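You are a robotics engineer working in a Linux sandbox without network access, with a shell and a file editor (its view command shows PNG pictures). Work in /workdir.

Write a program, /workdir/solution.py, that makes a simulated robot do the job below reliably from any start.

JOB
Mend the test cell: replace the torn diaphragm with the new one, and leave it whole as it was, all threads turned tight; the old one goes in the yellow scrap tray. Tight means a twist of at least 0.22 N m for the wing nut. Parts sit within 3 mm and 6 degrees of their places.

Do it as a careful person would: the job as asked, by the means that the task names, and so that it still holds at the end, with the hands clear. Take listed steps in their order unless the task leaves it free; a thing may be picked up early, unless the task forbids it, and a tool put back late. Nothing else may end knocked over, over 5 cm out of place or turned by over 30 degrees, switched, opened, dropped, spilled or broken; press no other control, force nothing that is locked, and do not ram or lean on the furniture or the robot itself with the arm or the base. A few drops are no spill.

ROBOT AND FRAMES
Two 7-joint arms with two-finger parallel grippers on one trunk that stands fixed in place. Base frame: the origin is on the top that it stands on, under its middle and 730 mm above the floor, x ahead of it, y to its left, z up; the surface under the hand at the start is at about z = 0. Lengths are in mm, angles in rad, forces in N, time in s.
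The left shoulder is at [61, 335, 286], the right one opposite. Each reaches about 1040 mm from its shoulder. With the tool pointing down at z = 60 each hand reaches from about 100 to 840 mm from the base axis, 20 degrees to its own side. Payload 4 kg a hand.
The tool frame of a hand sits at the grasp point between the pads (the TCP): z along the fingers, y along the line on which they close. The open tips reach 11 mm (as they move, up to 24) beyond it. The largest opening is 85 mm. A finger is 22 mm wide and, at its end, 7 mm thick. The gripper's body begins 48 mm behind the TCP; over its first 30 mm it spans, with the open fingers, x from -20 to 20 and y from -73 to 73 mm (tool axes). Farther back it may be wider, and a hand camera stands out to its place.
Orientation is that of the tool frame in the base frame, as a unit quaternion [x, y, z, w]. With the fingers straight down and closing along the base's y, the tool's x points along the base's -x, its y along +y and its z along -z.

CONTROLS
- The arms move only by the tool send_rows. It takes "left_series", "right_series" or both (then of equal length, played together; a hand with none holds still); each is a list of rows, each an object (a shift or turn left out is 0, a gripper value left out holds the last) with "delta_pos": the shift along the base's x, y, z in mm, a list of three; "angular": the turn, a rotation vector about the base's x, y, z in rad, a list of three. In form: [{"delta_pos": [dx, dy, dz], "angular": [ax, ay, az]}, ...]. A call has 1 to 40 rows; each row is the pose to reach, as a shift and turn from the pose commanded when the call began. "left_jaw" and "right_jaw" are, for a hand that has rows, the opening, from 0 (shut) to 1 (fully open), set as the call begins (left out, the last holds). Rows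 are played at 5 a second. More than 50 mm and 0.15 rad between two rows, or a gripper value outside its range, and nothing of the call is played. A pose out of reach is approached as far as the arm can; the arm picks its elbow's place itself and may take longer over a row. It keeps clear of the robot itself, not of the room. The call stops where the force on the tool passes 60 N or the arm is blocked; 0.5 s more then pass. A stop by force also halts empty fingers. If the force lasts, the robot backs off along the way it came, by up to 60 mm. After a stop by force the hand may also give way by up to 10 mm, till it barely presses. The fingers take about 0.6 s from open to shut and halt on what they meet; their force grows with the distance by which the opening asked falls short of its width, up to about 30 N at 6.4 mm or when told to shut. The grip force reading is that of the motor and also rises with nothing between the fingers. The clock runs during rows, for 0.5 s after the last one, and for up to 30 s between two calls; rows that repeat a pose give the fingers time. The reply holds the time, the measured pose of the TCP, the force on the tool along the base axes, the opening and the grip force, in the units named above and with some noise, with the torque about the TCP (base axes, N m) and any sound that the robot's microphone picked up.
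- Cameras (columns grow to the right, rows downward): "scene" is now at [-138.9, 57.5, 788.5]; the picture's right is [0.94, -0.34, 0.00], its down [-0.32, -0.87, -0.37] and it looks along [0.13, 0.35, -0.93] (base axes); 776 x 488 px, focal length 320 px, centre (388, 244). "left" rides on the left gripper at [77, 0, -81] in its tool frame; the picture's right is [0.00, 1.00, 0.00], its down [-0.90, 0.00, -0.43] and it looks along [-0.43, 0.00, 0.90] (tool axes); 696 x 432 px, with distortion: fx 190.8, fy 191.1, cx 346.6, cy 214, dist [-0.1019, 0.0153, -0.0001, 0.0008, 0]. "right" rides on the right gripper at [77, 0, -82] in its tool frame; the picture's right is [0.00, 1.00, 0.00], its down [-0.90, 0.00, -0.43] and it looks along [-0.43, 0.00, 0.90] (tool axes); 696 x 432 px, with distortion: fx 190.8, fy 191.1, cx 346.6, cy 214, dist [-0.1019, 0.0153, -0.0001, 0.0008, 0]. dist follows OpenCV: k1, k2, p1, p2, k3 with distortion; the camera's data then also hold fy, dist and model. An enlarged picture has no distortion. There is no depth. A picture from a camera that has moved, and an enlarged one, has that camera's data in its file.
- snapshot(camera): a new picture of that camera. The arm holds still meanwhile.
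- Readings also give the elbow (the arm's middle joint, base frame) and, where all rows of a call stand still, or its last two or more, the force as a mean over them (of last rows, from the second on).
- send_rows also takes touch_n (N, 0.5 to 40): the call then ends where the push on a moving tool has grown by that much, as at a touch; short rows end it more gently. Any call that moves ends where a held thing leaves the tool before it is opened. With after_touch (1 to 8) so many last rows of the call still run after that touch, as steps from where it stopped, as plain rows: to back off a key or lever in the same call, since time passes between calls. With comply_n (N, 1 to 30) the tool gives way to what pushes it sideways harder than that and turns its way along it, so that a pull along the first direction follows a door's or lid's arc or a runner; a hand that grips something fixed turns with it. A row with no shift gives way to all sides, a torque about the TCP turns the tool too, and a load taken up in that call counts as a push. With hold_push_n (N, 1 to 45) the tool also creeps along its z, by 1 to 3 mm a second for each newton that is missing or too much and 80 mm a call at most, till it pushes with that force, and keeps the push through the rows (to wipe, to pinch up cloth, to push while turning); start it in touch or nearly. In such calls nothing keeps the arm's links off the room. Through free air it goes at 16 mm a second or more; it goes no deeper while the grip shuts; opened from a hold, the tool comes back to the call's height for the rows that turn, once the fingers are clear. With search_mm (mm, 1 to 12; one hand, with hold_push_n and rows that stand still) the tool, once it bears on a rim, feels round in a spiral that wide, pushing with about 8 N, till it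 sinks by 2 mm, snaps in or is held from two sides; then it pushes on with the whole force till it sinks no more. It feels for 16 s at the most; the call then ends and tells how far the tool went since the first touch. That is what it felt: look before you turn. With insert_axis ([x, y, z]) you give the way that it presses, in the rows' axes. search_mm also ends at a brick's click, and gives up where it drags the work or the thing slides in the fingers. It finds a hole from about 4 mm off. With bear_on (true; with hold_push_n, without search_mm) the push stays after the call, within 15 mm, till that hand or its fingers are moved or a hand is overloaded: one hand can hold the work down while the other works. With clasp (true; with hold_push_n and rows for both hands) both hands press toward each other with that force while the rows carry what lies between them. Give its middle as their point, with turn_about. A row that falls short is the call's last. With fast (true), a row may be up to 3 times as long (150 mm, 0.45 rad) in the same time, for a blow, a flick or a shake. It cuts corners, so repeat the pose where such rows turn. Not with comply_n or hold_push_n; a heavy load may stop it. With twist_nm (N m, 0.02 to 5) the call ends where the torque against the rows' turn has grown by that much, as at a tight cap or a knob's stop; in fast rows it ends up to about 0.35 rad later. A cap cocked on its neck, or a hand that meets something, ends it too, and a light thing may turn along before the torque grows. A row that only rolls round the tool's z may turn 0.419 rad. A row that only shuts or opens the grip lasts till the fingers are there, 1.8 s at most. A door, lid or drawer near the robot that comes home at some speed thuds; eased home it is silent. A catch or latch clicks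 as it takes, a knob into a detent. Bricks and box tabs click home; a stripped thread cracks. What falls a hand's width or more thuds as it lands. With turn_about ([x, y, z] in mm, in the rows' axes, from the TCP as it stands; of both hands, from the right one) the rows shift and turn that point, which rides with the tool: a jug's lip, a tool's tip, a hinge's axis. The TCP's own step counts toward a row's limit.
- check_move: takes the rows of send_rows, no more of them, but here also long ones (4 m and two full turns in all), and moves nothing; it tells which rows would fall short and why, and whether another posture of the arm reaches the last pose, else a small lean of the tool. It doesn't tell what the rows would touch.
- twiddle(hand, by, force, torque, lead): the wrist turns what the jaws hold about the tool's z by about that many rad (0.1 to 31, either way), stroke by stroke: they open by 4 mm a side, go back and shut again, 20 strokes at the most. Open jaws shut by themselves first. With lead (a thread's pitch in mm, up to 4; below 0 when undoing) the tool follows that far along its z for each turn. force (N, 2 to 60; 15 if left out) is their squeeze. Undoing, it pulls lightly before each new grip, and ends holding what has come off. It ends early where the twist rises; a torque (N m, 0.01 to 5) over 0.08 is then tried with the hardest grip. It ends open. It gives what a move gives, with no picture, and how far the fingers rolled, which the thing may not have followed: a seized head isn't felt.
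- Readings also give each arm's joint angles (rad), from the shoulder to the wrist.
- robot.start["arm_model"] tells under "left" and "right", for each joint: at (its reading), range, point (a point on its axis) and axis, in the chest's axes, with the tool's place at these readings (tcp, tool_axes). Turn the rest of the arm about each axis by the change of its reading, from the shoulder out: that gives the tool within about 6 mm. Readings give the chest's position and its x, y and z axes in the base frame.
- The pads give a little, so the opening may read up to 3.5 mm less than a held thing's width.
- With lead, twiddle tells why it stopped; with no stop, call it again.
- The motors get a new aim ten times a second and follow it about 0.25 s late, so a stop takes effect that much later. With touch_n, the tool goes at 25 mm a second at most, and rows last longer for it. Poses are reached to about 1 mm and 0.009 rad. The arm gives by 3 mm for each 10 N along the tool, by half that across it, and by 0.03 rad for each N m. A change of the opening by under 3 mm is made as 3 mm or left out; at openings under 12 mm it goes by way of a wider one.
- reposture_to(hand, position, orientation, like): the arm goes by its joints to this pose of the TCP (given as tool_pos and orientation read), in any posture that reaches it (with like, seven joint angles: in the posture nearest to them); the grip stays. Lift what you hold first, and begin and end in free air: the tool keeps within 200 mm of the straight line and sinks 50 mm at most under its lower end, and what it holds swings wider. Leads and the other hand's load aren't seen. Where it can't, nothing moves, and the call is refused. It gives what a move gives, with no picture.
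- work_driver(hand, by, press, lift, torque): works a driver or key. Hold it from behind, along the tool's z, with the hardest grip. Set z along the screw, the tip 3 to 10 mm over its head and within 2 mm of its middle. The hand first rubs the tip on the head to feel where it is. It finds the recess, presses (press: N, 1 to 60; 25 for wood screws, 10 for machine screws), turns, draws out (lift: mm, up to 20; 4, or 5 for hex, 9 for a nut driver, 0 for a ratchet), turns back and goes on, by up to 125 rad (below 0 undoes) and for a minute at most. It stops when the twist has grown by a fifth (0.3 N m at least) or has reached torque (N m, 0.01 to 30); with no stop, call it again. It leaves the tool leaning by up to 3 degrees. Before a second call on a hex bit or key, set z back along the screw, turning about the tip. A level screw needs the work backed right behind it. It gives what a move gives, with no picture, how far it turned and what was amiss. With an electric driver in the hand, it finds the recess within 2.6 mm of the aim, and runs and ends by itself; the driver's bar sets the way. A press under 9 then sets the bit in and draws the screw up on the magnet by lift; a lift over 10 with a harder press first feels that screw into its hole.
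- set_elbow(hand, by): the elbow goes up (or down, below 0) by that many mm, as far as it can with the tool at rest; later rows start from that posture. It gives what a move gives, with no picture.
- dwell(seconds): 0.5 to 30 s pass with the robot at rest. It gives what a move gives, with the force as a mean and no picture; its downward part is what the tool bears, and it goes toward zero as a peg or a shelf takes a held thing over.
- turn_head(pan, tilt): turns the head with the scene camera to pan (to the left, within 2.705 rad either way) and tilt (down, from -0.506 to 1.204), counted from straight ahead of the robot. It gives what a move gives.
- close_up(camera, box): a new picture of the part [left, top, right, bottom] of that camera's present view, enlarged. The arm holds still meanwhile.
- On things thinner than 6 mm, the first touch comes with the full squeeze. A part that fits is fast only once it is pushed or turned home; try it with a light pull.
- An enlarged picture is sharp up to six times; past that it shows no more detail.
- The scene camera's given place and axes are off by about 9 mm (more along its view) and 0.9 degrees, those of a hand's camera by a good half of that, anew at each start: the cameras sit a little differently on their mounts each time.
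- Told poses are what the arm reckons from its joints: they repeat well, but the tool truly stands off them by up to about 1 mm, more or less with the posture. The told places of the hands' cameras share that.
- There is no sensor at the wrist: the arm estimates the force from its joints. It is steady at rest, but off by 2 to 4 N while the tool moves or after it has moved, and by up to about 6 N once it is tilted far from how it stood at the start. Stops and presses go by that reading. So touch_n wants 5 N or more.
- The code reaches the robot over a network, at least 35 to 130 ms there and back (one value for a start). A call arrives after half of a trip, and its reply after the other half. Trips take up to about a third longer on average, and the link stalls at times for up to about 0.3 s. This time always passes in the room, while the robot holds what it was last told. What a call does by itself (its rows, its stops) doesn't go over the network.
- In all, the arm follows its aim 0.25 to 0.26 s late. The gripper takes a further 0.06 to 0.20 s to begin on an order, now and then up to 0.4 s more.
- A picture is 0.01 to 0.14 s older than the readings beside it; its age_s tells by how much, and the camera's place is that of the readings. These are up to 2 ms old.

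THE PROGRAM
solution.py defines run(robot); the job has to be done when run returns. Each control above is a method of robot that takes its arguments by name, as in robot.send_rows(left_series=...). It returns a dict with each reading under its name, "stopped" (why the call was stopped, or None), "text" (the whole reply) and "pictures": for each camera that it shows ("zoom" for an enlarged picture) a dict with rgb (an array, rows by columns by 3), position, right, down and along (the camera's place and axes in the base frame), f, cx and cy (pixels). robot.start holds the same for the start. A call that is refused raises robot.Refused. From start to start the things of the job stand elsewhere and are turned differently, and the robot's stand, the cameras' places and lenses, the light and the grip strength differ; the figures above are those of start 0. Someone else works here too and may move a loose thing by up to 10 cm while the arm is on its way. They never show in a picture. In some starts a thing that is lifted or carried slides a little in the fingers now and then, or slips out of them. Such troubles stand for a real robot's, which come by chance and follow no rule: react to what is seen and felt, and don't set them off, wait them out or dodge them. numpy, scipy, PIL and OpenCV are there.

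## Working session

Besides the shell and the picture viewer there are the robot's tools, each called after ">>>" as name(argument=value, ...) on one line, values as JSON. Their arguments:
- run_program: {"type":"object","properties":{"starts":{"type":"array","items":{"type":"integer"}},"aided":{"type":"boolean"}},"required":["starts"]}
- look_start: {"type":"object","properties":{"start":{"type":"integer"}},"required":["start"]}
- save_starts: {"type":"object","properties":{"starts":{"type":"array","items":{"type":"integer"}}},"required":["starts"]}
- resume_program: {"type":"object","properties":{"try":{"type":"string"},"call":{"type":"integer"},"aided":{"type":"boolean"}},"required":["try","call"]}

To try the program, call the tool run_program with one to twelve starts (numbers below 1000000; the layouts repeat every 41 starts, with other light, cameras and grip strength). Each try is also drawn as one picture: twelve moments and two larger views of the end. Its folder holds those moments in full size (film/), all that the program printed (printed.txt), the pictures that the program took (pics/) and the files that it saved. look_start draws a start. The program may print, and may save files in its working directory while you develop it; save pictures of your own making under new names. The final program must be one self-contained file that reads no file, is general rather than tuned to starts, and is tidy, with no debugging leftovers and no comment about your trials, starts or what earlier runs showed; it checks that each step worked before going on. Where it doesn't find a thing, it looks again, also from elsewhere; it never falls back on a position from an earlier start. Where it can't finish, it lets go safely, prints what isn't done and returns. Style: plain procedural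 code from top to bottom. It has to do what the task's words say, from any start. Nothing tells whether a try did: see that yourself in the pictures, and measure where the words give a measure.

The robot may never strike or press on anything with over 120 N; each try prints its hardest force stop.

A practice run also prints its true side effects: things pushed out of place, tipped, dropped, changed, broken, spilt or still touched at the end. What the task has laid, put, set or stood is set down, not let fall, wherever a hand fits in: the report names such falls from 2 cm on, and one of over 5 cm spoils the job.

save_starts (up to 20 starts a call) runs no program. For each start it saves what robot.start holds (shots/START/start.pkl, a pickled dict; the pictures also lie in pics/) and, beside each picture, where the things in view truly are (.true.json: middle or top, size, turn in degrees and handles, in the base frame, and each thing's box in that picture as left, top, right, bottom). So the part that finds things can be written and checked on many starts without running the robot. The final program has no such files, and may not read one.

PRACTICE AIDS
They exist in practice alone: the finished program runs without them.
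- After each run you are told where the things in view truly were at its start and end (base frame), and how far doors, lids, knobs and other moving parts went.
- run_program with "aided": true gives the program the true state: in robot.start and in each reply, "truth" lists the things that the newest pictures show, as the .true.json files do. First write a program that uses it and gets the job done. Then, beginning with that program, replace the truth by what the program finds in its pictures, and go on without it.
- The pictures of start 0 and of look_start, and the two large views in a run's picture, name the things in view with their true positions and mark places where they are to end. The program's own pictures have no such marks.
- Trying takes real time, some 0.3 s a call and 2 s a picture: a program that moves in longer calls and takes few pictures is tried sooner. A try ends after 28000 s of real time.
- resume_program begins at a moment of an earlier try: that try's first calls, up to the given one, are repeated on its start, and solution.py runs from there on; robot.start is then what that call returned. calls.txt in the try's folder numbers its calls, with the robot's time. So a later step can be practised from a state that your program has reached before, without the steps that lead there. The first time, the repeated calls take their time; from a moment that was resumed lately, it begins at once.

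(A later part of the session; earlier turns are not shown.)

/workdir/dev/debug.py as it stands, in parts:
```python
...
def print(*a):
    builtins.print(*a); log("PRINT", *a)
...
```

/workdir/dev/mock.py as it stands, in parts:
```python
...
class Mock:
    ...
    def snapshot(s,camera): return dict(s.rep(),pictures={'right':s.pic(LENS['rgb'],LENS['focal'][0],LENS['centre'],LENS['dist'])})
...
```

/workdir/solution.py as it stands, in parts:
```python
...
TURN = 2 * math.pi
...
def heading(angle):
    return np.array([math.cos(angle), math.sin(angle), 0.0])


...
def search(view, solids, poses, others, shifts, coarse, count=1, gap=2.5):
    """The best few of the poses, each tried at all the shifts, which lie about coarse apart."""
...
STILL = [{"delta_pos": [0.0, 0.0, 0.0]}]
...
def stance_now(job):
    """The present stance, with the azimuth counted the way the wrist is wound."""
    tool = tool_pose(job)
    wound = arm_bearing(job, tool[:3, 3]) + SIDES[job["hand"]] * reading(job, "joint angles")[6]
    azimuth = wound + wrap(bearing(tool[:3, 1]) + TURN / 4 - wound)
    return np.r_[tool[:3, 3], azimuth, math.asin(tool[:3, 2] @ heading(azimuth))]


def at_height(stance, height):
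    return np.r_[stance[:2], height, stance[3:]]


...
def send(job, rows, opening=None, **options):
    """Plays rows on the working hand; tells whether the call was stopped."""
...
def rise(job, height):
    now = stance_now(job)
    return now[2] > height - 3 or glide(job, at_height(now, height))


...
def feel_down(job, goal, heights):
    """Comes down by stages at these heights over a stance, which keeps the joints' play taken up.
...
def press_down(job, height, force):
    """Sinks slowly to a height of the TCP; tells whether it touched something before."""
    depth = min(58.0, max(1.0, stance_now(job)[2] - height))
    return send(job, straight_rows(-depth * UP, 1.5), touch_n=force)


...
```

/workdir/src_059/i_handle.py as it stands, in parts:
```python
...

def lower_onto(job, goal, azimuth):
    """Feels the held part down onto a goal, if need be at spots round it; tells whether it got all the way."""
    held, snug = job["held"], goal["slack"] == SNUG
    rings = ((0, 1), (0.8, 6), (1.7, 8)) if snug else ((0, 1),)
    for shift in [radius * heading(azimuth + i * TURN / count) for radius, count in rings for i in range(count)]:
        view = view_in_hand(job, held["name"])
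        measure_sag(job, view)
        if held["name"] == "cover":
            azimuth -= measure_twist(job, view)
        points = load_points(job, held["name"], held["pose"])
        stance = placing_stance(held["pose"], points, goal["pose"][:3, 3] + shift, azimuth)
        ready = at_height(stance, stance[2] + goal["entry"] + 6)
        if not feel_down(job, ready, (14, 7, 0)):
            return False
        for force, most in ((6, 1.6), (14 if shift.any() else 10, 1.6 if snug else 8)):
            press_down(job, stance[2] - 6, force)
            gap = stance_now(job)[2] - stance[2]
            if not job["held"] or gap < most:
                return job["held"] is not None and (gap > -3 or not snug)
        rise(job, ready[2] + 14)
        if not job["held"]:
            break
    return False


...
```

```bash
cd /workdir; cat dev/build.sh dev/mk.sh dev/debug.py dev/harness.py; sed -n 395,447p runs/059_start329/calls.txt | awk '{printf "%s:%s:%s  ", $1,$2,$4} END{print ""}'; head -3 runs/059_start329/calls.txt; ls runs | tail -30
```

```text
#!/bin/bash
# build.sh [debug [extra.py]]
cd /workdir
python3 - "$@" <<'PY'
import glob,sys
s="\n\n\n".join(open(f).read().strip("\n") for f in sorted(glob.glob("src/[a-z]_*.py")))+"\n"
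if len(sys.argv)>1: s+=open("dev/debug.py").read()
for x in sys.argv[2:]: s+=open(x).read()
open("solution.py","w").write(s)
PY
python3 -c "import ast;ast.parse(open('/workdir/solution.py').read())"; wc -l solution.py
#!/bin/bash
cat /workdir/dev/lib0.py $1 > /workdir/solution.py


# ======================= development wrapper =======================
import builtins, pickle, traceback, time as _time
np.set_printoptions(precision=2, suppress=True, linewidth=200)
_L = open("log.txt", "w"); _S = {"n": 0, "depth": 0, "job": None, "checks": 0, "view": None, "q": [], "limit": 10 ** 9}
def log(*a):
    builtins.print(" " * _S["depth"], *a, file=_L); _L.flush()
def print(*a):
    builtins.print(*a); log("PRINT", *a)
def _safe(f):
    def g(*a):
        try: return f(*a)
        except Exception: log("DEBUGERR", traceback.format_exc()[-400:])
    return g
_TN = {"first wing nut": "wing nut", "second wing nut": "wing nut", "cover": "cell cover", "tray": "scrap tray"}
@_safe
def _logcall(name, k, r):
    job = _S["job"]; h = job["hand"] if job else "right"
    if name == "check_move":
        _S["checks"] += 1
        if "fall short" in r["text"] and job:
            rr = k[h + "_series"][-1]; tp = tool_pose(job)
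            y = Rotation.from_rotvec(rr["angular"]).as_matrix() @ tp[:3, :3]
            log("  #%d CHK" % _S["n"], len(k[h + "_series"]), tp[:3, 3] + rr["delta_pos"], "az%.0f lean%.0f" % ((bearing(y[:, 1]) / DEG + 270) % 360 - 180, math.acos(-y[2, 2] * .99999) / DEG), r["text"].replace("\n", " ")[:260])
    elif name in ("send_rows", "set_elbow", "reposture_to"):
        extra = [l for l in r["text"].split("\n") if not l.startswith(("left", "right", "chest", "head", "time", "hardest", "stops so"))]
        extra += ["SHORT " + l[:150] for l in r["text"].split("\n") if l.startswith(("left", "right")) and "short" in l]
        y = Rotation.from_quat(r[h + "_orientation"]).as_matrix()
        log("  #%d %s t%.0f" % (_S["n"], name[:4] + str(len(k.get(h + "_series", []))), r["time"]), np.array(r[h + "_tool_pos"]), "az%.1f" % ((bearing(y[:, 1]) / DEG + 270) % 360 - 180),
            "F", r[h + "_wrist_force"], "Tz", r[h + "_ft_torque"][2], "o", r[h + "_opening"], "e%.0f j3 %.2f j7 %.2f" % (r[h + "_elbow"][2], r[h + "_joint angles"][2], r[h + "_joint angles"][6]),
            {a: b for a, b in k.items() if a in ("touch_n", "twist_nm")} or "", " ".join(extra)[:190])
    if "truth" in r and r.get("pictures") and job:
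        _S["truth"] = r["truth"]
        seen = _S.setdefault("seen", {})
        for t in r["truth"]:
            if "centre" not in t or "tilt" not in t: continue
            old = seen.setdefault(t["name"], [])
            if not any(np.linalg.norm(np.subtract(t["centre"], o["centre"])) < 4 and abs(t["tilt"] - o["tilt"]) < 3 for o in old):
                if (old and np.linalg.norm(np.subtract(t["centre"], reading(job, "tool_pos"))) > 45) or t["tilt"] > 2:
                    log("  #%d TRUTH" % _S["n"], t["name"], t["centre"], "yaw", t["yaw"], "tilt", t["tilt"])
                old.append(t)
class _Robot:
    def __init__(s, r): s.r = r; s.start = r.start; s.Refused = r.Refused
    def __getattr__(s, name):
        def f(**k):
            _S["n"] += 1
            if _S["n"] > _S["limit"]: raise Trouble("call limit of the test")
            try: r = getattr(s.r, name)(**k)
            except s.r.Refused as x:
                log("#%d REFUSED" % _S["n"], name, x); raise
            _logcall(name, k, r)
            return r
        return f
def _truth(job, name, pose):
    out = []
    for t in _S.get("truth") or []:
        if t["name"] == _TN.get(name, name):
            sol = job["things"][name]["solids"]
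            c = apply(pose, max(s["corners"][:, 2].max() for s in sol) / 2 * UP)
            d = c - np.array(t["centre"])
            out.append((float(np.linalg.norm(d)), "err %s yaw %.1f true %s tilt %s/%.1f" % (d, yaw_of(pose) / DEG, t.get("yaw"), t.get("tilt"), tilt_of(pose) / DEG)))
    return min(out)[1] if out else ""
def _state(job):
    return {k: v for k, v in job.items() if k not in ("robot", "readings", "lens", "places", "ground", "bare", "lots")} | {"readings": {k: v for k, v in job["readings"].items() if k not in ("pictures", "arm_model")}}
_QUIET = ("measure_twist", "strays", "locate", "measure_sag", "tray_has_moved", "plan_taking", "plan_stroke", "comes_off", "note_grip")
@_safe
def _before(name, job, label):
    if name in ("carry", "unscrew", "start_thread", "reach_nut", "clear_away"):
        pickle.dump(_state(job) | {"truth": _S.get("truth")}, open("s%04d_%s.pkl" % (_S["n"], name), "wb"))
    if name not in _QUIET: log(">", name, label, "#%d" % _S["n"])
@_safe
def _after(name, job, a, r, label, c0, t0):
    more = ""
    if name == "locate":
        pose = job["things"][a[0]]["pose"]
        more = "q %s at %s %s" % (_S["q"], pose[:3, 3], _truth(job, a[0], pose))
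    if name == "measure_sag":
        more = "%s in hand %s %s" % (job["held"]["name"], job["held"]["pose"][:3, 3], _truth(job, job["held"]["name"], tool_pose(job) @ job["held"]["pose"]))
    if name == "note_grip": more = "in hand %s n%d" % (job["held"]["pose"][:3, 3], len(job["held"]["edges"][0]))
    if name == "tray_has_moved": more = str(job["things"]["tray"]["pose"][:3, 3])
    if name == "lower_onto" and job["held"]: more = "off goal %s" % (job["things"][job["held"]["name"]]["pose"][:3, 3] - a[0]["pose"][:3, 3])
    if name in ("locate", "measure_sag", "note_grip"):
        v = dict(_S["view"], slopes={}); v["rgb"] = cv2.imencode(".jpg", np.ascontiguousarray(v["rgb"]), [1, 95])[1]
        pickle.dump({"view": v, "state": _state(job), "truth": _S.get("truth"), "args": a if name != "measure_sag" else ()}, open("v%04d_%s.pkl" % (_S["n"], name), "wb"))
    if name == "cell_seen_from_above": more = "q %s" % _S["q"]
    if name in ("survey", "allot_parking"):
        pickle.dump({k: job[k] for k in ("lens", "places", "ground", "bare", "lots")}, open("maps.pkl", "wb"))
    if name == "allot_parking": more = str({n: (l["pose"][:2, 3].round(), round(l["lean"] / DEG)) for n, l in job["lots"].items()}) + " MISSING " + str([n for n in ORDER[:7] if n not in job["lots"]])
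    if name == "strays": more = str([p[:2, 3].round() for p in r])
    if name == "survey":
        more = str({n: (job["things"][n]["pose"][:3, 3], round(yaw_of(job["things"][n]["pose"]) / DEG, 1)) for n in ("cell", "tray", "new diaphragm")}) + str(job["mount"][:3, 3])
    if name == "run_down": more = "z %.2f" % job["things"][a[0]]["pose"][2, 3]
    show = (r[0], r[2]) if name == "plan_taking" and r else np.round(r, 3) if isinstance(r, (float, np.floating)) else (r["pose"][:3, 3] if isinstance(r, dict) else r if isinstance(r, (bool, np.bool_)) else r is not None)
    if True:
        log("<", name, label, "#%d" % _S["n"], show, more, "checks %d cpu %.1f" % (_S["checks"] - c0, _time.process_time() - t0))
def _trace(name):
    f = globals()[name]
    def g(job, *a, **k):
        _S["job"] = job
        label = [x for x in a if isinstance(x, str)] + [x.__name__ for x in a if callable(x)]
        c0, t0 = _S["checks"], _time.process_time(); _S["q"] = []
        _before(name, job, label)
        _S["depth"] += 1
        try: r = f(job, *a, **k)
        finally: _S["depth"] -= 1
        _after(name, job, a, r, label, c0, t0)
        return r
    globals()[name] = g
for _n in ("survey cell_seen_from_above measure_cell carry pick bring release lower_onto locate measure_sag measure_twist note_grip tray_has_moved over_cell plan_taking unscrew plan_stroke "
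           "allot_parking strays view_nut reach_nut comes_off start_thread run_down feels_tight clear_away").split(): _trace(_n)
_take_view = take_view
def take_view(*a):
    _S["view"] = _take_view(*a); return _S["view"]
_refine = refine
def refine(*a, **k):
    r = _refine(*a, **k); _S["q"].append(round(r[1], 2)); return r
_calibrate = calibrate
def calibrate(*a):
    r = _calibrate(*a); log("residual", r[2], len(a[0])); return r
_run = run
def run(robot):
    try: _run(_Robot(robot))
    except Exception:
        log(traceback.format_exc()); builtins.print("CRASH, see log")

def topple(job, name, take=30, put=42, height=0):
    G = globals(); thing = job["things"][name]; pf, ps = plan_fetching, placing_stance
    log("######## TOPPLE", name, take, put, height)
    def pf2(job, name, goals_of):
        thing.update(PARTS[name]); plan = plan_taking(job, name, parking(job, name), [take * DEG, -take * DEG, 0.])
        return plan and (plan[0], False)
    G["plan_fetching"] = pf2
    try: ok = pick(job, name, parking)
    finally: G["plan_fetching"] = pf
    side = 1 if stance_now(job)[4] < 0.05 else -1
    def ps2(held, points, place, azimuth):
        stance = np.r_[0, 0, 0, azimuth, side * put * DEG]
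        stance[:3] = place - (tool_at(stance) @ held)[:3, 3]
        return at_height(stance, stance[2] + place[2] - apply(tool_at(stance), points)[:, 2].min() + height)
    G["placing_stance"] = ps2
    try: goal = bring(job, name, parking)
    finally: G["placing_stance"] = ps
    if goal: release(job, name, goal); thing["lost"] = True
    log("######## RECOVER", name)
def trial(job, name, **k):
    try:
        topple(job, name, **k); carry(job, name, parking); print("RECOVERED", name)
    except Trouble as t:
        print("TROUBLE", name, t); job["held"] = None; send(job, STILL * 3, 85); rise(job, 150)

def watch(job, tag, count=4, pause=1.5):
    out = []
    for i in range(count):
        r = order(job, "snapshot", camera="scene")
        T = list(r["truth"]); r2 = order(job, "snapshot", camera=job["hand"]); T += r2["truth"]
        c = job["things"]["cell"]["pose"]
        nuts = {("f" if apply(inverse(c), t["centre"])[0] < 0 else "s"): (t["yaw"], t["foot_top_z"]) for t in T if t["name"] == "wing nut"}
        cov = [(t["foot_top_z"], t["centre"][:2], t["yaw"]) for t in T if t["name"] == "cell cover"][:1]
        out.append("t%.0f f%s s%s" % (job["readings"]["time"], nuts.get("f", "?")[0], nuts.get("s", "?")[0]))
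        if i < count - 1: order(job, "dwell", seconds=pause)
    print("WATCH", tag, " | ".join(out), nuts, cov)
def wall(job, name, limit=0.8, pried=8.65, steps=40, step=0.1):
    reach_nut(job, name); out = []
    for i in range(steps):
        if stance_now(job)[3] < job["strokes"][name] - QUARTER - 0.1: regrip(job, name, TURN / 2); out.append("regrip")
        turn_nut(job, name, -step)
        out.append("%.0f:%.2f/%.1f" % (stance_now(job)[3] / DEG, reading(job, "ft_torque")[2], reading(job, "opening")))
        if reading(job, "ft_torque")[2] > limit or reading(job, "opening") > pried: break
    send(job, STILL * 3, ROLL_OPENING)
    print("WALL", name, " ".join(out), "rest %.2f" % reading(job, "ft_torque")[2])
    watch(job, "after " + name)
    leave_stud(job, name)
def undo(job, name, angle):
    reach_nut(job, name)
    while angle > 0.02:
        room = job["strokes"][name] + QUARTER - stance_now(job)[3]
        if room < 0.1: regrip(job, name, -TURN / 2); continue
        turn_nut(job, name, min(room, angle)); angle -= min(room, angle)
    leave_stud(job, name)
F, S = "first wing nut", "second wing nut"
def shove(job, x, y, yaw):
    goal = {"pose": standing((x, y, 0), yaw * DEG), "entry": 0, "slack": 12, "leeway": 1.0, "period": TURN}
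    def spot(job, name): return [goal]
    thing = job["things"]["cover"]
    log("######## SHOVE", x, y, yaw)
    try:
        carry(job, "cover", spot); thing.pop("awkward", None)
        log("######## SEAT")
        carry(job, "cover", seat)
        print("SEATED from", x, y, yaw, "heading %.0f" % (yaw_of(thing["pose"]) / DEG), "reparked", len(thing.pop("awkward", [])))
    except Trouble as t:
        print("TROUBLE", x, y, yaw, t); park_held(job)

def seen(job):
    for n in STACK: job["things"][n].setdefault("first seen", seat_of(job, n)[:3, 3])
def seat_cover(job):
    thing = job["things"]["cover"]; log("######## SEAT")
    try:
        carry(job, "cover", seat)
        print("SEATED heading %.0f" % (yaw_of(thing["pose"]) / DEG), "awkward", thing.pop("awkward", None))
    except Trouble as t:
        print("TROUBLE", t); park_held(job)
def forbid():
    G = globals(); pa = placing_azimuths
    G["placing_azimuths"] = lambda job, name, level, goal: [] if goal.get("period") == TURN else pa(job, name, level, goal)

def drop(job, name, along, across, yaw, lower=0):
    G = globals(); lo = lower_onto
    log("######## DROP", name, along, across, yaw, lower)
    def lo2(job, goal, azimuth):
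        G["lower_onto"] = lo
        glide(job, stance_now(job) + np.r_[job["things"]["cell"]["pose"][:3, :3] @ (along, across, 0), yaw * DEG, 0])
        if lower: glide(job, stance_now(job) - (0, 0, lower, 0, 0))
        job["held"]["opening"] = 999
        send(job, STILL * 5, job["things"][name]["opening"])
        return False
    G["lower_onto"] = lo2
    t0 = job["readings"]["time"]
    carry(job, name, seat)
    print("RECOVERED", name, along, across, yaw, "in %.0f s" % (job["readings"]["time"] - t0))
395:638.5:send_rows  396:638.6:close_up  397:640.0:send_rows  398:641.0:send_rows  399:642.5:send_rows  400:644.1:send_rows  401:644.1:close_up  402:645.5:send_rows  403:645.5:check_move  404:647.1:send_rows  405:647.1:close_up  406:648.0:send_rows  407:649.0:send_rows  408:649.9:send_rows  409:654.2:send_rows  410:655.6:send_rows  411:656.4:send_rows  412:656.4:close_up  413:656.9:check_move  414:656.9:check_move  415:659.7:send_rows  416:660.4:send_rows  417:660.5:close_up  418:662.5:send_rows  419:663.5:send_rows  420:665.2:send_rows  421:666.8:send_rows  422:666.9:close_up  423:668.0:send_rows  424:668.1:check_move  425:670.9:send_rows  426:670.9:close_up  427:671.8:send_rows  428:672.7:send_rows  429:673.7:send_rows  430:677.9:send_rows  431:680.1:send_rows  432:680.9:send_rows  433:680.9:close_up  434:681.8:send_rows  435:682.7:send_rows  436:683.7:send_rows  437:688.1:send_rows  438:690.3:send_rows  439:691.0:send_rows  440:691.1:close_up  441:691.9:send_rows  442:692.9:send_rows  443:693.8:send_rows  444:696.5:send_rows  445:700.4:send_rows  446:701.2:send_rows  447:701.2:close_up  
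1 15.8 s send_rows
2 17.1 s send_rows
3 21.2 s send_rows
051_start275
052_start275
053_start291
053_start295
053_start298
053_start302
053_start305
053_start309
053_start316
053_start319
053_start322
053_start325
053_start327
054_start275
055_start275
056_start275
057_start275
058_start275
059_start302
059_start329
059_start331
059_start334
059_start337
059_start340
059_start342
059_start345
059_start348
059_start351
059_start353
059_start356
```

```bash
cd /workdir; cat dev/res.py | head -40; cat dev/t21.py; cat > dev/t22.py <<'E'

def run(robot):
    job = {"robot": robot, "readings": dict(robot.start), "hand": "right", "mount": np.eye(4), "things": {}, "held": None,
           "bases": {"right": np.array([61., -335, 0]), "left": np.array([61., 335, 0])}}
    def show(tag):
        r = job["readings"]
        print(tag, r["right_tool_pos"], "F", r["right_wrist_force"], "T", r["right_ft_torque"], "o", r["right_opening"], r["right_grasp_force"], r.get("stopped"))
        s = robot.snapshot(camera="right")
        for t in s["truth"]:
            if t["name"] in ("spring", "piston", "clamp ring", "new diaphragm"):
                print("     ", t["name"], t.get("centre"), t.get("foot_top_z"), "tilt", t.get("tilt"), t.get("size"))
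    show("ready")
    z0 = stance_now(job)[2]; seat_z = z0 - 27
    for force in (6, 10):
        press_down(job, seat_z - 6, force); show("press %d gap %.2f" % (force, stance_now(job)[2] - seat_z))
    rise(job, z0 + 14); show("risen")
E
cat dev/solution_clean_059.py dev/t22.py > solution.py
```

```text
# res.py [rundir statecall resumecall "statements using job"]...  -> builds solution.py that resumes; the case is chosen by the time
import sys,glob,pickle,base64,zlib,subprocess
a=sys.argv[1:]; cases=[]
for d,n,c,code in zip(a[::4],a[1::4],a[2::4],a[3::4]):
    job=pickle.load(open(glob.glob(f'/workdir/runs/{d}/s{int(n):04d}_*.pkl')[0],'rb')); m=pickle.load(open(f'/workdir/runs/{d}/maps.pkl','rb'))
    m['lens']=dict(m['lens'],slopes={},rgb=m['lens']['rgb']*0); job.update(m)
    t=[float(l.split()[1]) for l in open(f'/workdir/runs/{d}/calls.txt') if l.split()[0]==c][0]
    cases.append((t,int(c),code,base64.b85encode(zlib.compress(pickle.dumps(job),9)).decode()))
open('/tmp/extra.py','w').write(open('/workdir/dev/harness.py').read()+f'''
import base64, zlib
_CASES = {cases!r}
def _run(robot):
    t, n, code, b = min(_CASES, key=lambda c: abs(c[0] - robot.start["time"]))
    job = pickle.loads(zlib.decompress(base64.b85decode(b)))
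    for k, th in job["things"].items():
        if k in PARTS: job["things"][k] = dict(PARTS[k], pose=th["pose"])
    job["robot"] = robot; job["readings"].update({{k: v for k, v in robot.start.items()}}); _S["job"] = job; _S["n"] = n
    pickle.dump({{k: job[k] for k in ("lens", "places", "ground", "bare", "lots")}}, open("maps.pkl", "wb"))
    try:
        exec(code, globals(), dict(job=job))
    except Trouble as t: print("TROUBLE", t)
    clear_away(job)
''')
subprocess.run(['/workdir/dev/build.sh','debug','/tmp/extra.py'])
exec(open('/workdir/dev/mp.py').read().split('if __name__')[0])
exec(open('/workdir/dev/vw.py').read().split('if __name__')[0])
st=pickle.load(open('/workdir/shots/13/start.pkl','rb'))
print([(round(s,2),p[:3,3]) for s,p in cell_candidates(view_of(st['pictures']['scene']),2)])
job=loadjob('/workdir/runs/028_start54',0,'s0053*')
v=ldv(glob.glob('/workdir/runs/028_start54/v0056*')[0])['view']
print(past_the_robot(v,job['places'],columns(job)).sum())
print(calibrate([v,dict(v)],CLOSED_CELL,[job['things']['cell']['pose']]*2)[2])
W=[view_of(loadpic(p),job['mount']) for p in sorted(glob.glob('/workdir/runs/028_start54/pics/*_right.png'))[1:8]]
for n in('tray','new diaphragm'): find_by_colour(job,n,W,np.zeros(3)); print(job['things'][n]['pose'][:3,3])
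```

>>> resume_program(try="059_start329", call=429, aided=true)

```text
start 329: the program ran to its end; ended at 681 s after 7 calls; force stops 0; side effects: tc spring is still touched; picture: runs/060_start329/film.png
truly, at the start (base frame, mm): new diaphragm middle [81.0, 86.0, 10.0], turned -63.0 degrees; clamp ring middle [226.0, 226.0, 46.0], turned -135.0 degrees; cell cover middle [226.0, 226.0, 72.0], turned -135.0 degrees; wing nut middle [274.0, 274.0, 75.0], turned -135.0 degrees; wing nut middle [178.0, 178.0, 75.0], turned -135.0 degrees; yellow scrap tray top [392.0, 350.0, 4.0], turned -135.0 degrees; leaflet middle [418.0, 64.0, 133.0], turned -127.0 degrees; air hose middle [459.0, 657.0, 3.0]; air hose middle [530.0, 587.0, 3.0]; hose plug middle [542.0, 708.0, 8.0], turned -19.0 degrees; hose plug middle [511.0, 740.0, 8.0], turned 122.0 degrees; hose plug middle [581.0, 669.0, 8.0], turned 103.0 degrees; hose plug middle [612.0, 638.0, 8.0], turned -32.0 degrees; scrap tray middle [392.0, 350.0, 14.0], turned -135.0 degrees
truly, at the end (base frame, mm): new diaphragm middle [226.0, 227.0, 46.0], turned -63.0 degrees; clamp ring middle [226.0, 227.0, 46.0], turned -135.0 degrees; piston middle [226.0, 227.0, 53.0], turned -136.0 degrees; spring middle [227.0, 228.0, 96.0], turned -135.0 degrees; spring cap middle [-60.0, 194.0, 8.0], turned -104.0 degrees; cell cover middle [14.0, 156.0, 19.0], turned -150.0 degrees; wing nut middle [178.0, 86.0, 14.0], turned -180.0 degrees; wing nut middle [237.0, 336.0, 14.0], turned 75.0 degrees; torn diaphragm middle [376.0, 332.0, 14.0], turned -151.0 degrees; yellow scrap tray top [392.0, 350.0, 4.0], turned -135.0 degrees; scrap tray middle [392.0, 350.0, 14.0], turned -135.0 degrees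; leaflet middle [418.0, 64.0, 133.0], turned -127.0 degrees; stud cap middle [-102.0, -42.0, 12.0], turned -133.0 degrees; stud cap middle [-148.0, 4.0, 12.0], turned -125.0 degrees
ready [226.6, 226.8, 107.9] F [-0.8, -0.3, 1.9] T [0.08, -0.15, 0.31] o 32.0 34.9 None
      new diaphragm [226.0, 227.0, 46.0] [36.0, 55.0] tilt 0 [55.0, 55.0, 19.0]
      clamp ring [226.0, 227.0, 46.0] [39.0, 53.0] tilt 0 [56.0, 56.0, 14.0]
      piston [226.0, 227.0, 53.0] [39.0, 66.0] tilt 0 [38.0, 38.0, 27.0]
      spring [227.0, 227.0, 88.0] [72.0, 103.0] tilt 0 [32.0, 32.0, 30.0]
press 6 gap -0.50 [227.2, 227.5, 80.4] F [-1.1, 0.5, 2.0] T [-0.24, -0.18, 0.47] o 32.0 34.2 stopped in row 22 (right hand): the force on the tool changed by as much as was asked; the commanded pose now lies on the row's line, as far along as the tool got
      new diaphragm [226.0, 227.0, 45.0] [36.0, 55.0] tilt 0 [55.0, 55.0, 19.0]
      clamp ring [226.0, 227.0, 46.0] [39.0, 53.0] tilt 0 [56.0, 56.0, 14.0]
      piston [226.0, 228.0, 52.0] [39.0, 66.0] tilt 0 [38.0, 38.0, 27.0]
      spring [227.0, 228.0, 60.0] [45.0, 75.0] tilt 0 [32.0, 32.0, 30.0]
press 10 gap -0.70 [227.1, 227.9, 80.2] F [-1.1, -0.6, 8.7] T [-0.27, -0.19, 0.45] o 32.0 34.7 None
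      new diaphragm [226.0, 227.0, 45.0] [36.0, 55.0] tilt 0 [55.0, 55.0, 19.0]
      clamp ring [226.0, 227.0, 46.0] [39.0, 53.0] tilt 0 [56.0, 56.0, 14.0]
      piston [226.0, 228.0, 52.0] [39.0, 66.0] tilt 0 [38.0, 38.0, 27.0]
      spring [227.0, 228.0, 60.0] [45.0, 75.0] tilt 0 [32.0, 32.0, 30.0]
risen [226.8, 226.9, 115.8] F [-0.5, 0.4, 1.2] T [-0.01, -0.09, 0.21] o 32.0 34.5 None
      new diaphragm [226.0, 227.0, 46.0] [36.0, 55.0] tilt 0 [55.0, 55.0, 19.0]
      clamp ring [226.0, 227.0, 46.0] [39.0, 53.0] tilt 0 [56.0, 56.0, 14.0]
      piston [226.0, 227.0, 53.0] [39.0, 66.0] tilt 0 [38.0, 38.0, 27.0]
      spring [227.0, 228.0, 96.0] [81.0, 111.0] tilt 0 [32.0, 32.0, 30.0]
```

```bash
cd /workdir; cp dev/solution_clean_059.py solution.py
```

```text
(no output)
```

```bash
cd /workdir; cat > dev/t22.py <<'E'

def run(robot):
    job = {"robot": robot, "readings": dict(robot.start), "hand": "right", "mount": np.eye(4), "things": {}, "held": None,
           "bases": {"right": np.array([61., -335, 0]), "left": np.array([61., 335, 0])}}
    seat_z = 80.9
    def show(tag):
        r = job["readings"]
        print(tag, "gap %.2f" % (stance_now(job)[2] - seat_z), r["right_tool_pos"], "F", r["right_wrist_force"], "T", r["right_ft_torque"], "o", r["right_opening"], r["right_grasp_force"], str(r.get("stopped"))[:30])
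        s = robot.snapshot(camera="right")
        for t in s["truth"]:
            if t["name"] in ("spring", "piston", "clamp ring", "new diaphragm"):
                print("     ", t["name"], t.get("centre"), t.get("foot_top_z"), "tilt", t.get("tilt"))
    show("after first press")
    press_down(job, seat_z - 6, 10); show("press 10")
    press_down(job, seat_z - 6, 20); show("press 20")
    send(job, STILL * 3, 50); show("opened")
    rise(job, 130); show("risen")
E
cat dev/solution_clean_059.py dev/t22.py > solution.py
```

```text
(no output)
```

>>> resume_program(try="059_start329", call=430, aided=true)

```text
start 329: the program ran to its end; ended at 685 s after 9 calls; force stops 0; side effects: none; picture: runs/061_start329/film.png
truly, at the start (base frame, mm): new diaphragm middle [81.0, 86.0, 10.0], turned -63.0 degrees; clamp ring middle [226.0, 226.0, 46.0], turned -135.0 degrees; cell cover middle [226.0, 226.0, 72.0], turned -135.0 degrees; wing nut middle [274.0, 274.0, 75.0], turned -135.0 degrees; wing nut middle [178.0, 178.0, 75.0], turned -135.0 degrees; yellow scrap tray top [392.0, 350.0, 4.0], turned -135.0 degrees; leaflet middle [418.0, 64.0, 133.0], turned -127.0 degrees; air hose middle [459.0, 657.0, 3.0]; air hose middle [530.0, 587.0, 3.0]; hose plug middle [542.0, 708.0, 8.0], turned -19.0 degrees; hose plug middle [511.0, 740.0, 8.0], turned 122.0 degrees; hose plug middle [581.0, 669.0, 8.0], turned 103.0 degrees; hose plug middle [612.0, 638.0, 8.0], turned -32.0 degrees; scrap tray middle [392.0, 350.0, 14.0], turned -135.0 degrees
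truly, at the end (base frame, mm): new diaphragm middle [226.0, 227.0, 45.0], turned -63.0 degrees; clamp ring middle [226.0, 227.0, 46.0], turned -135.0 degrees; piston middle [226.0, 226.0, 52.0], turned -135.0 degrees; spring middle [227.0, 227.0, 64.0], turned -135.0 degrees; spring cap middle [-60.0, 194.0, 8.0], turned -104.0 degrees; cell cover middle [14.0, 156.0, 19.0], turned -150.0 degrees; wing nut middle [178.0, 86.0, 14.0], turned -180.0 degrees; wing nut middle [237.0, 336.0, 14.0], turned 75.0 degrees; torn diaphragm middle [376.0, 332.0, 14.0], turned -151.0 degrees; yellow scrap tray top [392.0, 350.0, 4.0], turned -135.0 degrees; scrap tray middle [392.0, 350.0, 14.0], turned -135.0 degrees; leaflet middle [418.0, 64.0, 133.0], turned -127.0 degrees; stud cap middle [-102.0, -42.0, 12.0], turned -133.0 degrees; stud cap middle [-148.0, 4.0, 12.0], turned -125.0 degrees
after first press gap 5.90 [227.3, 227.4, 86.8] F [-0.7, -0.1, 2.7] T [-0.09, -0.1, 0.29] o 32.0 34.9 stopped in row 18 (right hand)
      new diaphragm [226.0, 227.0, 45.0] [36.0, 55.0] tilt 0
      clamp ring [226.0, 227.0, 46.0] [39.0, 53.0] tilt 0
      piston [226.0, 227.0, 52.0] [39.0, 66.0] tilt 0
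      spring [227.0, 228.0, 67.0] [51.0, 82.0] tilt 0
press 10 gap 3.00 [227.5, 227.4, 83.9] F [-0.7, -0.8, 3.9] T [-0.09, -0.02, 0.34] o 32.0 34.2 stopped in row 8 (right hand):
      new diaphragm [226.0, 227.0, 45.0] [36.0, 55.0] tilt 0
      clamp ring [226.0, 227.0, 46.0] [39.0, 53.0] tilt 0
      piston [226.0, 227.0, 52.0] [39.0, 66.0] tilt 0
      spring [227.0, 228.0, 64.0] [46.0, 82.0] tilt 11
press 20 gap 2.50 [227.5, 227.5, 83.4] F [-1.9, -5.7, 17.4] T [-0.21, 0.01, 0.33] o 32.0 34.7 None
      new diaphragm [226.0, 227.0, 45.0] [36.0, 55.0] tilt 0
      clamp ring [226.0, 227.0, 45.0] [38.0, 52.0] tilt 0
      piston [226.0, 227.0, 52.0] [38.0, 65.0] tilt 0
      spring [227.0, 228.0, 64.0] [46.0, 81.0] tilt 11
opened gap 2.80 [227.4, 227.2, 83.7] F [0.2, 0.5, 2.2] T [-0.12, 0.06, 0.34] o 49.5 0.1 None
      new diaphragm [226.0, 227.0, 45.0] [36.0, 55.0] tilt 0
      clamp ring [226.0, 227.0, 46.0] [39.0, 53.0] tilt 0
      piston [226.0, 226.0, 52.0] [39.0, 66.0] tilt 0
      spring [227.0, 227.0, 64.0] [47.0, 82.0] tilt 10
risen gap 40.30 [227.1, 227.0, 121.2] F [-0.3, 1.4, 1.0] T [-0.13, -0.1, 0.24] o 49.5 0.1 None
      new diaphragm [226.0, 227.0, 45.0] [36.0, 55.0] tilt 0
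      clamp ring [226.0, 227.0, 46.0] [39.0, 53.0] tilt 0
      piston [226.0, 226.0, 52.0] [39.0, 66.0] tilt 0
      spring [227.0, 227.0, 64.0] [47.0, 82.0] tilt 10
```

```bash
cd /workdir; cp dev/solution_clean_059.py solution.py
```

```text
(no output)
```

```bash
cd /workdir; python3 - <<'E'
s=open('dev/t22.py').read()
head=s.split('    show("after first press")')[0]
open('dev/t23.py','w').write(head+'''    send(job, STILL * 3, 50); show("opened")
    rise(job, 130); show("risen")
''')
open('dev/t24.py','w').write(head+'''    goal = np.r_[226.6, 226.8, seat_z, stance_now(job)[3:]]
    for radius, count in ((0.0, 2), (0.8, 6), (1.7, 4)):
        for i in range(count):
            rise(job, seat_z + 41)
            ready = at_height(goal + np.r_[radius * heading(goal[3] + i * TURN / count), 0, 0], seat_z + 27)
            feel_down(job, ready, (14, 7, 0)); at = stance_now(job)[:2]
            press_down(job, seat_z - 6, 6); show("r %.1f i %d from %s" % (radius, i, at.round(1)))
    send(job, STILL * 3, 50); show("opened")
    rise(job, 130)
''')
E
cat dev/solution_clean_059.py dev/t23.py > solution.py
```

```text
(no output)
```

>>> resume_program(try="059_start329", call=430, aided=true)

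```text
start 329: the program ran to its end; ended at 680 s after 4 calls; force stops 0; side effects: none; picture: runs/062_start329/film.png
truly, at the start (base frame, mm): new diaphragm middle [81.0, 86.0, 10.0], turned -63.0 degrees; clamp ring middle [226.0, 226.0, 46.0], turned -135.0 degrees; cell cover middle [226.0, 226.0, 72.0], turned -135.0 degrees; wing nut middle [274.0, 274.0, 75.0], turned -135.0 degrees; wing nut middle [178.0, 178.0, 75.0], turned -135.0 degrees; yellow scrap tray top [392.0, 350.0, 4.0], turned -135.0 degrees; leaflet middle [418.0, 64.0, 133.0], turned -127.0 degrees; air hose middle [459.0, 657.0, 3.0]; air hose middle [530.0, 587.0, 3.0]; hose plug middle [542.0, 708.0, 8.0], turned -19.0 degrees; hose plug middle [511.0, 740.0, 8.0], turned 122.0 degrees; hose plug middle [581.0, 669.0, 8.0], turned 103.0 degrees; hose plug middle [612.0, 638.0, 8.0], turned -32.0 degrees; scrap tray middle [392.0, 350.0, 14.0], turned -135.0 degrees
truly, at the end (base frame, mm): new diaphragm middle [226.0, 227.0, 45.0], turned -63.0 degrees; clamp ring middle [226.0, 227.0, 46.0], turned -135.0 degrees; piston middle [226.0, 227.0, 52.0], turned -135.0 degrees; spring middle [226.0, 227.0, 60.0], turned -135.0 degrees; spring cap middle [-60.0, 194.0, 8.0], turned -104.0 degrees; cell cover middle [14.0, 156.0, 19.0], turned -150.0 degrees; wing nut middle [178.0, 86.0, 14.0], turned -180.0 degrees; wing nut middle [237.0, 336.0, 14.0], turned 75.0 degrees; torn diaphragm middle [376.0, 332.0, 14.0], turned -151.0 degrees; yellow scrap tray top [392.0, 350.0, 4.0], turned -135.0 degrees; scrap tray middle [392.0, 350.0, 14.0], turned -135.0 degrees; leaflet middle [418.0, 64.0, 133.0], turned -127.0 degrees; stud cap middle [-102.0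, -42.0, 12.0], turned -133.0 degrees
opened gap 5.90 [227.3, 227.5, 86.8] F [-0.7, 0.4, 1.9] T [-0.08, -0.1, 0.27] o 49.5 0.0 None
      new diaphragm [226.0, 227.0, 45.0] [36.0, 55.0] tilt 0
      clamp ring [226.0, 227.0, 46.0] [39.0, 53.0] tilt 0
      piston [226.0, 227.0, 52.0] [39.0, 66.0] tilt 0
      spring [226.0, 227.0, 60.0] [45.0, 75.0] tilt 0
risen gap 49.00 [227.2, 226.9, 129.9] F [-2.0, 0.1, 0.1] T [-0.13, -0.46, 0.27] o 49.5 0.1 None
      new diaphragm [226.0, 227.0, 45.0] [36.0, 55.0] tilt 0
      clamp ring [226.0, 227.0, 46.0] [39.0, 53.0] tilt 0
      piston [226.0, 227.0, 52.0] [39.0, 66.0] tilt 0
      spring [226.0, 227.0, 60.0] [45.0, 75.0] tilt 0
```

```bash
cd /workdir; cat dev/solution_clean_059.py dev/t24.py > solution.py
```

```text
(no output)
```

>>> resume_program(try="059_start329", call=430, aided=true)

```text
start 329: the program ran to its end; ended at 771 s after 75 calls; force stops 0; side effects: none; picture: runs/063_start329/film.png
truly, at the start (base frame, mm): new diaphragm middle [81.0, 86.0, 10.0], turned -63.0 degrees; clamp ring middle [226.0, 226.0, 46.0], turned -135.0 degrees; cell cover middle [226.0, 226.0, 72.0], turned -135.0 degrees; wing nut middle [274.0, 274.0, 75.0], turned -135.0 degrees; wing nut middle [178.0, 178.0, 75.0], turned -135.0 degrees; yellow scrap tray top [392.0, 350.0, 4.0], turned -135.0 degrees; leaflet middle [418.0, 64.0, 133.0], turned -127.0 degrees; air hose middle [459.0, 657.0, 3.0]; air hose middle [530.0, 587.0, 3.0]; hose plug middle [542.0, 708.0, 8.0], turned -19.0 degrees; hose plug middle [511.0, 740.0, 8.0], turned 122.0 degrees; hose plug middle [581.0, 669.0, 8.0], turned 103.0 degrees; hose plug middle [612.0, 638.0, 8.0], turned -32.0 degrees; scrap tray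 middle [392.0, 350.0, 14.0], turned -135.0 degrees
truly, at the end (base frame, mm): new diaphragm middle [227.0, 227.0, 45.0], turned -63.0 degrees; clamp ring middle [226.0, 226.0, 46.0], turned -133.0 degrees; piston middle [227.0, 227.0, 52.0], turned -138.0 degrees; spring middle [228.0, 226.0, 60.0], turned -134.0 degrees; spring cap middle [-60.0, 194.0, 8.0], turned -104.0 degrees; cell cover middle [14.0, 156.0, 19.0], turned -150.0 degrees; wing nut middle [178.0, 86.0, 14.0], turned -180.0 degrees; wing nut middle [237.0, 336.0, 14.0], turned 75.0 degrees; torn diaphragm middle [376.0, 332.0, 14.0], turned -151.0 degrees; yellow scrap tray top [392.0, 350.0, 4.0], turned -135.0 degrees; scrap tray middle [392.0, 350.0, 14.0], turned -135.0 degrees; leaflet middle [418.0, 64.0, 133.0], turned -127.0 degrees; stud cap middle [-102.0, -42.0, 12.0], turned -133.0 degrees
.2, 80.2] F [-1.6, 0.1, 4.3] T [-0.03, -0.33, 0.2] o 32.0 34.7 stopped in row 22 (right hand)
      new diaphragm [226.0, 226.0, 45.0] [36.0, 55.0] tilt 0
      clamp ring [226.0, 226.0, 46.0] [39.0, 53.0] tilt 0
      piston [226.0, 226.0, 52.0] [39.0, 66.0] tilt 0
      spring [227.0, 227.0, 60.0] [45.0, 75.0] tilt 0
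r 0.8 i 5 from [227.4 227.5] gap -0.60 [226.9, 226.8, 80.3] F [-1.5, 1.0, 2.4] T [-0.31, -0.41, 0.07] o 32.0 34.5 stopped in row 23 (right hand)
      new diaphragm [226.0, 226.0, 45.0] [36.0, 55.0] tilt 0
      clamp ring [226.0, 226.0, 46.0] [39.0, 53.0] tilt 0
      piston [226.0, 226.0, 52.0] [39.0, 66.0] tilt 0
      spring [227.0, 227.0, 60.0] [45.0, 75.0] tilt 0
r 1.7 i 0 from [227.8 228.6] gap 20.60 [227.5, 228.7, 101.5] F [1.5, 0.4, 3.4] T [-0.19, 0.04, 0.23] o 32.0 35.2 stopped in row 8 (right hand):
      new diaphragm [226.0, 226.0, 45.0] [36.0, 55.0] tilt 0
      clamp ring [226.0, 226.0, 46.0] [39.0, 53.0] tilt 0
      piston [226.0, 226.0, 52.0] [39.0, 66.0] tilt 0
      spring [228.0, 229.0, 81.0] [66.0, 96.0] tilt 0
r 1.7 i 1 from [225.6 228.3] gap 19.50 [225.9, 227.8, 100.4] F [-1.0, 0.0, 0.6] T [-0.08, -0.44, 0.46] o 32.0 34.7 stopped in row 9 (right hand):
      new diaphragm [226.0, 226.0, 45.0] [36.0, 55.0] tilt 0
      clamp ring [226.0, 226.0, 46.0] [39.0, 53.0] tilt 0
      piston [226.0, 227.0, 52.0] [39.0, 66.0] tilt 0
      spring [226.0, 228.0, 80.0] [65.0, 95.0] tilt 0
r 1.7 i 2 from [225.4 226.1] gap -0.60 [225.5, 225.4, 80.3] F [0.1, 1.4, 2.9] T [-0.43, -0.04, 0.4] o 32.0 35.1 stopped in row 23 (right hand)
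      new diaphragm [226.0, 226.0, 45.0] [36.0, 55.0] tilt 0
      clamp ring [226.0, 227.0, 46.0] [39.0, 53.0] tilt 0
      piston [226.0, 227.0, 52.0] [39.0, 66.0] tilt 0
      spring [226.0, 226.0, 60.0] [45.0, 75.0] tilt 0
r 1.7 i 3 from [228.2 225.7] gap -0.60 [228.6, 225.9, 80.3] F [-1.5, 1.1, 4.0] T [-0.3, -0.26, 0.11] o 32.0 34.8 stopped in row 22 (right hand)
      new diaphragm [227.0, 227.0, 45.0] [36.0, 55.0] tilt 0
      clamp ring [226.0, 226.0, 46.0] [39.0, 53.0] tilt 0
      piston [227.0, 227.0, 52.0] [39.0, 66.0] tilt 0
      spring [228.0, 226.0, 60.0] [45.0, 75.0] tilt 1
opened gap -0.60 [228.6, 225.9, 80.3] F [-1.4, 1.2, 3.3] T [-0.3, -0.26, 0.13] o 49.5 0.1 None
      new diaphragm [227.0, 227.0, 45.0] [36.0, 55.0] tilt 0
      clamp ring [226.0, 226.0, 46.0] [39.0, 53.0] tilt 0
      piston [227.0, 227.0, 52.0] [39.0, 66.0] tilt 0
      spring [228.0, 226.0, 60.0] [45.0, 75.0] tilt 0
```

```bash
cd /workdir; cp dev/solution_clean_059.py solution.py
# how often did a snug press stop short, per part, in earlier logged runs
python3 - <<'E'
import glob,re,collections
C=collections.Counter(); ex=[]
for f in sorted(glob.glob('/workdir/runs/*/log.txt')):
    L=open(f).read().split('\n'); part=None; seat=False; inl=False
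    for l in L:
        m=re.search(r"> bring \['([^']+)', '(\w+)'\]",l)
        if m: part,seat=m.group(1),m.group(2)=='seat'
        if '> lower_onto' in l: inl=True; P=[]
        elif inl and 'touch_n' in l and "'touch_n': 12" not in l:
            m=re.search(r"\[\s*([-\d.]+)\s+([-\d.]+)\s+([-\d.]+)\s*\].*'touch_n': (\d+)",l)
            if m: P.append((int(m.group(4)),float(m.group(3))))
        elif '< lower_onto' in l and inl:
            inl=False
            if seat:
                C[part,min(len(P),3)]+=1
                if len(P)>1 and part=='spring': ex.append((f.split('/')[-2],P[:8],l.split()[4]))
for k in sorted(C): print(k,C[k])
for e in ex: print(e)
E
```

```text
('clamp ring', 1) 118
('clamp ring', 2) 2
('clamp ring', 3) 1
('cover', 1) 122
('cover', 2) 5
('cover', 3) 8
('new diaphragm', 1) 120
('new diaphragm', 2) 3
('new diaphragm', 3) 4
('piston', 1) 113
('piston', 2) 9
('piston', 3) 1
('spring', 1) 113
('spring', 2) 2
('spring', 3) 6
('spring cap', 1) 123
('016_start39', [(6, 101.6), (10, 101.1), (6, 100.9), (10, 100.6), (6, 100.5), (10, 98.8), (6, 98.7), (10, 98.6)], 'True')
('016_start4', [(6, 100.9), (10, 89.6), (6, 95.9), (10, 89.9), (6, 90.2), (10, 90.1), (6, 89.7), (10, 89.7)], 'False')
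('016_start4', [(6, 96.2), (10, 78.5)], 'True')
('027_start38', [(6, 101.6), (10, 100.3), (6, 101.7), (10, 100.8), (6, 101.0), (10, 80.6)], 'True')
('028_start30', [(6, 99.1), (10, 94.8), (6, 95.0), (10, 80.4)], 'True')
('028_start50', [(6, 89.2), (10, 80.8)], 'True')
('029_start45', [(6, 100.1), (10, 100.0), (6, 100.5), (10, 100.9), (6, 100.1), (10, 99.9), (6, 100.3), (10, 100.1)], 'True')
('047_start83', [(6, 95.8), (10, 95.6), (6, 95.4), (14, 80.8)], 'True')
```

```bash
cd /workdir; grep -E "^r |spring|opened" runs/063_start329/printed.txt | cut -c1-120 | paste - - | cut -c1-200
python3 - <<'E'
p='/workdir/src/i_handle.py'; s=open(p).read()
old1='''def lower_onto(job, goal, azimuth):
'''
new1='''def pushes(name, snug, searching):
    """The forces with which a part is pushed down in turn, each with the gap under which it then counts as home.

    A firm push would tip the spring and wedge it on the piston; once well over the stem it slides home by itself."""
    if snug and name == "spring":
        return [(6, 12)]
    return [(6, 1.6), (14 if searching else 10, 1.6 if snug else 8)]


def lower_onto(job, goal, azimuth):
'''
old2='''        for force, most in ((6, 1.6), (14 if shift.any() else 10, 1.6 if snug else 8)):
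'''
new2='''        for force, most in pushes(held["name"], snug, shift.any()):
'''
assert s.count(old1)==1 and s.count(old2)==1
open(p,'w').write(s.replace(old1,new1).replace(old2,new2))
E
grep -n "pushes" src/*.py; dev/build.sh; diff dev/solution_clean_059.py solution.py; awk 'length>120' solution.py | wc -l; python3 -c "
import importlib.util as u
s=u.spec_from_file_location('s','solution.py'); m=u.module_from_spec(s); s.loader.exec_module(m)
print(m.pushes('spring',True,False),m.pushes('spring',False,False),m.pushes('piston',True,True),m.pushes('cover',True,False))"; cp solution.py dev/solution_clean_064.py; rm -rf src_064; cp -r src src_064; ls runs | sed 's/.*start//' | sort -n | uniq | tail -15 | tr '\n' ' '
```

```text
r 0.0 i 0 from [225.7 226.5] gap 5.90 [226.6, 226.5, 86.8] F [-0.3, 1.7, 4.6] T [-0.29, -0.18, 0.25] o 32.0 34.8 stopped	      spring [227.0, 227.0, 67.0] [51.0, 82.0] tilt 0
r 0.0 i 1 from [226.2 226.6] gap 18.60 [226.8, 227.0, 99.5] F [-2.4, 0.6, 0.7] T [-0.47, -0.35, 0.33] o 32.0 34.7 stoppe	      spring [227.0, 227.0, 79.0] [64.0, 95.0] tilt 1
r 0.8 i 0 from [227.9 227.2] gap 19.50 [227.1, 227.4, 100.4] F [-1.3, -1.3, 2.8] T [-0.23, -0.29, 0.26] o 32.0 34.9 stop	      spring [227.0, 228.0, 80.0] [65.0, 95.0] tilt 1
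r 0.8 i 1 from [226.  227.7] gap 19.80 [226.2, 227.0, 100.7] F [-0.6, -0.7, 3.9] T [-0.09, -0.21, 0.29] o 32.0 34.9 stop	      spring [226.0, 228.0, 80.0] [65.0, 95.0] tilt 0
r 0.8 i 2 from [226.  227.2] gap -0.70 [226.0, 226.9, 80.2] F [-0.8, -0.8, 2.5] T [0.03, -0.18, 0.32] o 32.0 35.6 stoppe	      spring [226.0, 227.0, 60.0] [45.0, 75.0] tilt 1
r 0.8 i 3 from [225.7 226.1] gap -0.50 [225.7, 226.7, 80.4] F [-0.6, 0.4, 5.0] T [-0.01, -0.2, 0.32] o 32.0 35.1 stopped	      spring [226.0, 227.0, 60.0] [45.0, 75.0] tilt 0
r 0.8 i 4 from [226.7 226.1] gap -0.70 [226.9, 226.2, 80.2] F [-1.6, 0.1, 4.3] T [-0.03, -0.33, 0.2] o 32.0 34.7 stopped	      spring [227.0, 227.0, 60.0] [45.0, 75.0] tilt 0
r 0.8 i 5 from [227.4 227.5] gap -0.60 [226.9, 226.8, 80.3] F [-1.5, 1.0, 2.4] T [-0.31, -0.41, 0.07] o 32.0 34.5 stoppe	      spring [227.0, 227.0, 60.0] [45.0, 75.0] tilt 0
r 1.7 i 0 from [227.8 228.6] gap 20.60 [227.5, 228.7, 101.5] F [1.5, 0.4, 3.4] T [-0.19, 0.04, 0.23] o 32.0 35.2 stopped	      spring [228.0, 229.0, 81.0] [66.0, 96.0] tilt 0
r 1.7 i 1 from [225.6 228.3] gap 19.50 [225.9, 227.8, 100.4] F [-1.0, 0.0, 0.6] T [-0.08, -0.44, 0.46] o 32.0 34.7 stopp	      spring [226.0, 228.0, 80.0] [65.0, 95.0] tilt 0
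r 1.7 i 2 from [225.4 226.1] gap -0.60 [225.5, 225.4, 80.3] F [0.1, 1.4, 2.9] T [-0.43, -0.04, 0.4] o 32.0 35.1 stopped 	      spring [226.0, 226.0, 60.0] [45.0, 75.0] tilt 0
r 1.7 i 3 from [228.2 225.7] gap -0.60 [228.6, 225.9, 80.3] F [-1.5, 1.1, 4.0] T [-0.3, -0.26, 0.11] o 32.0 34.8 stopped	      spring [228.0, 226.0, 60.0] [45.0, 75.0] tilt 1
opened gap -0.60 [228.6, 225.9, 80.3] F [-1.4, 1.2, 3.3] T [-0.3, -0.26, 0.13] o 49.5 0.1 None	      spring [228.0, 226.0, 60.0] [45.0, 75.0] tilt 0
src/i_handle.py:206:def pushes(name, snug, searching):
src/i_handle.py:229:        for force, most in pushes(held["name"], snug, shift.any()):
1809 solution.py
1443a1444,1452
> def pushes(name, snug, searching):
>     """The forces with which a part is pushed down in turn, each with the gap under which it then counts as home.
> 
>     A firm push would tip the spring and wedge it on the piston; once well over the stem it slides home by itself."""
>     if snug and name == "spring":
>         return [(6, 12)]
>     return [(6, 1.6), (14 if searching else 10, 1.6 if snug else 8)]
> 
> 
1458c1467
<         for force, most in ((6, 1.6), (14 if shift.any() else 10, 1.6 if snug else 8)):
---
>         for force, most in pushes(held["name"], snug, shift.any()):
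0
[(6, 12)] [(6, 1.6), (10, 8)] [(6, 1.6), (14, 1.6)] [(6, 1.6), (10, 1.6)]
319 322 325 327 329 331 334 337 340 342 345 348 351 353 356 
```

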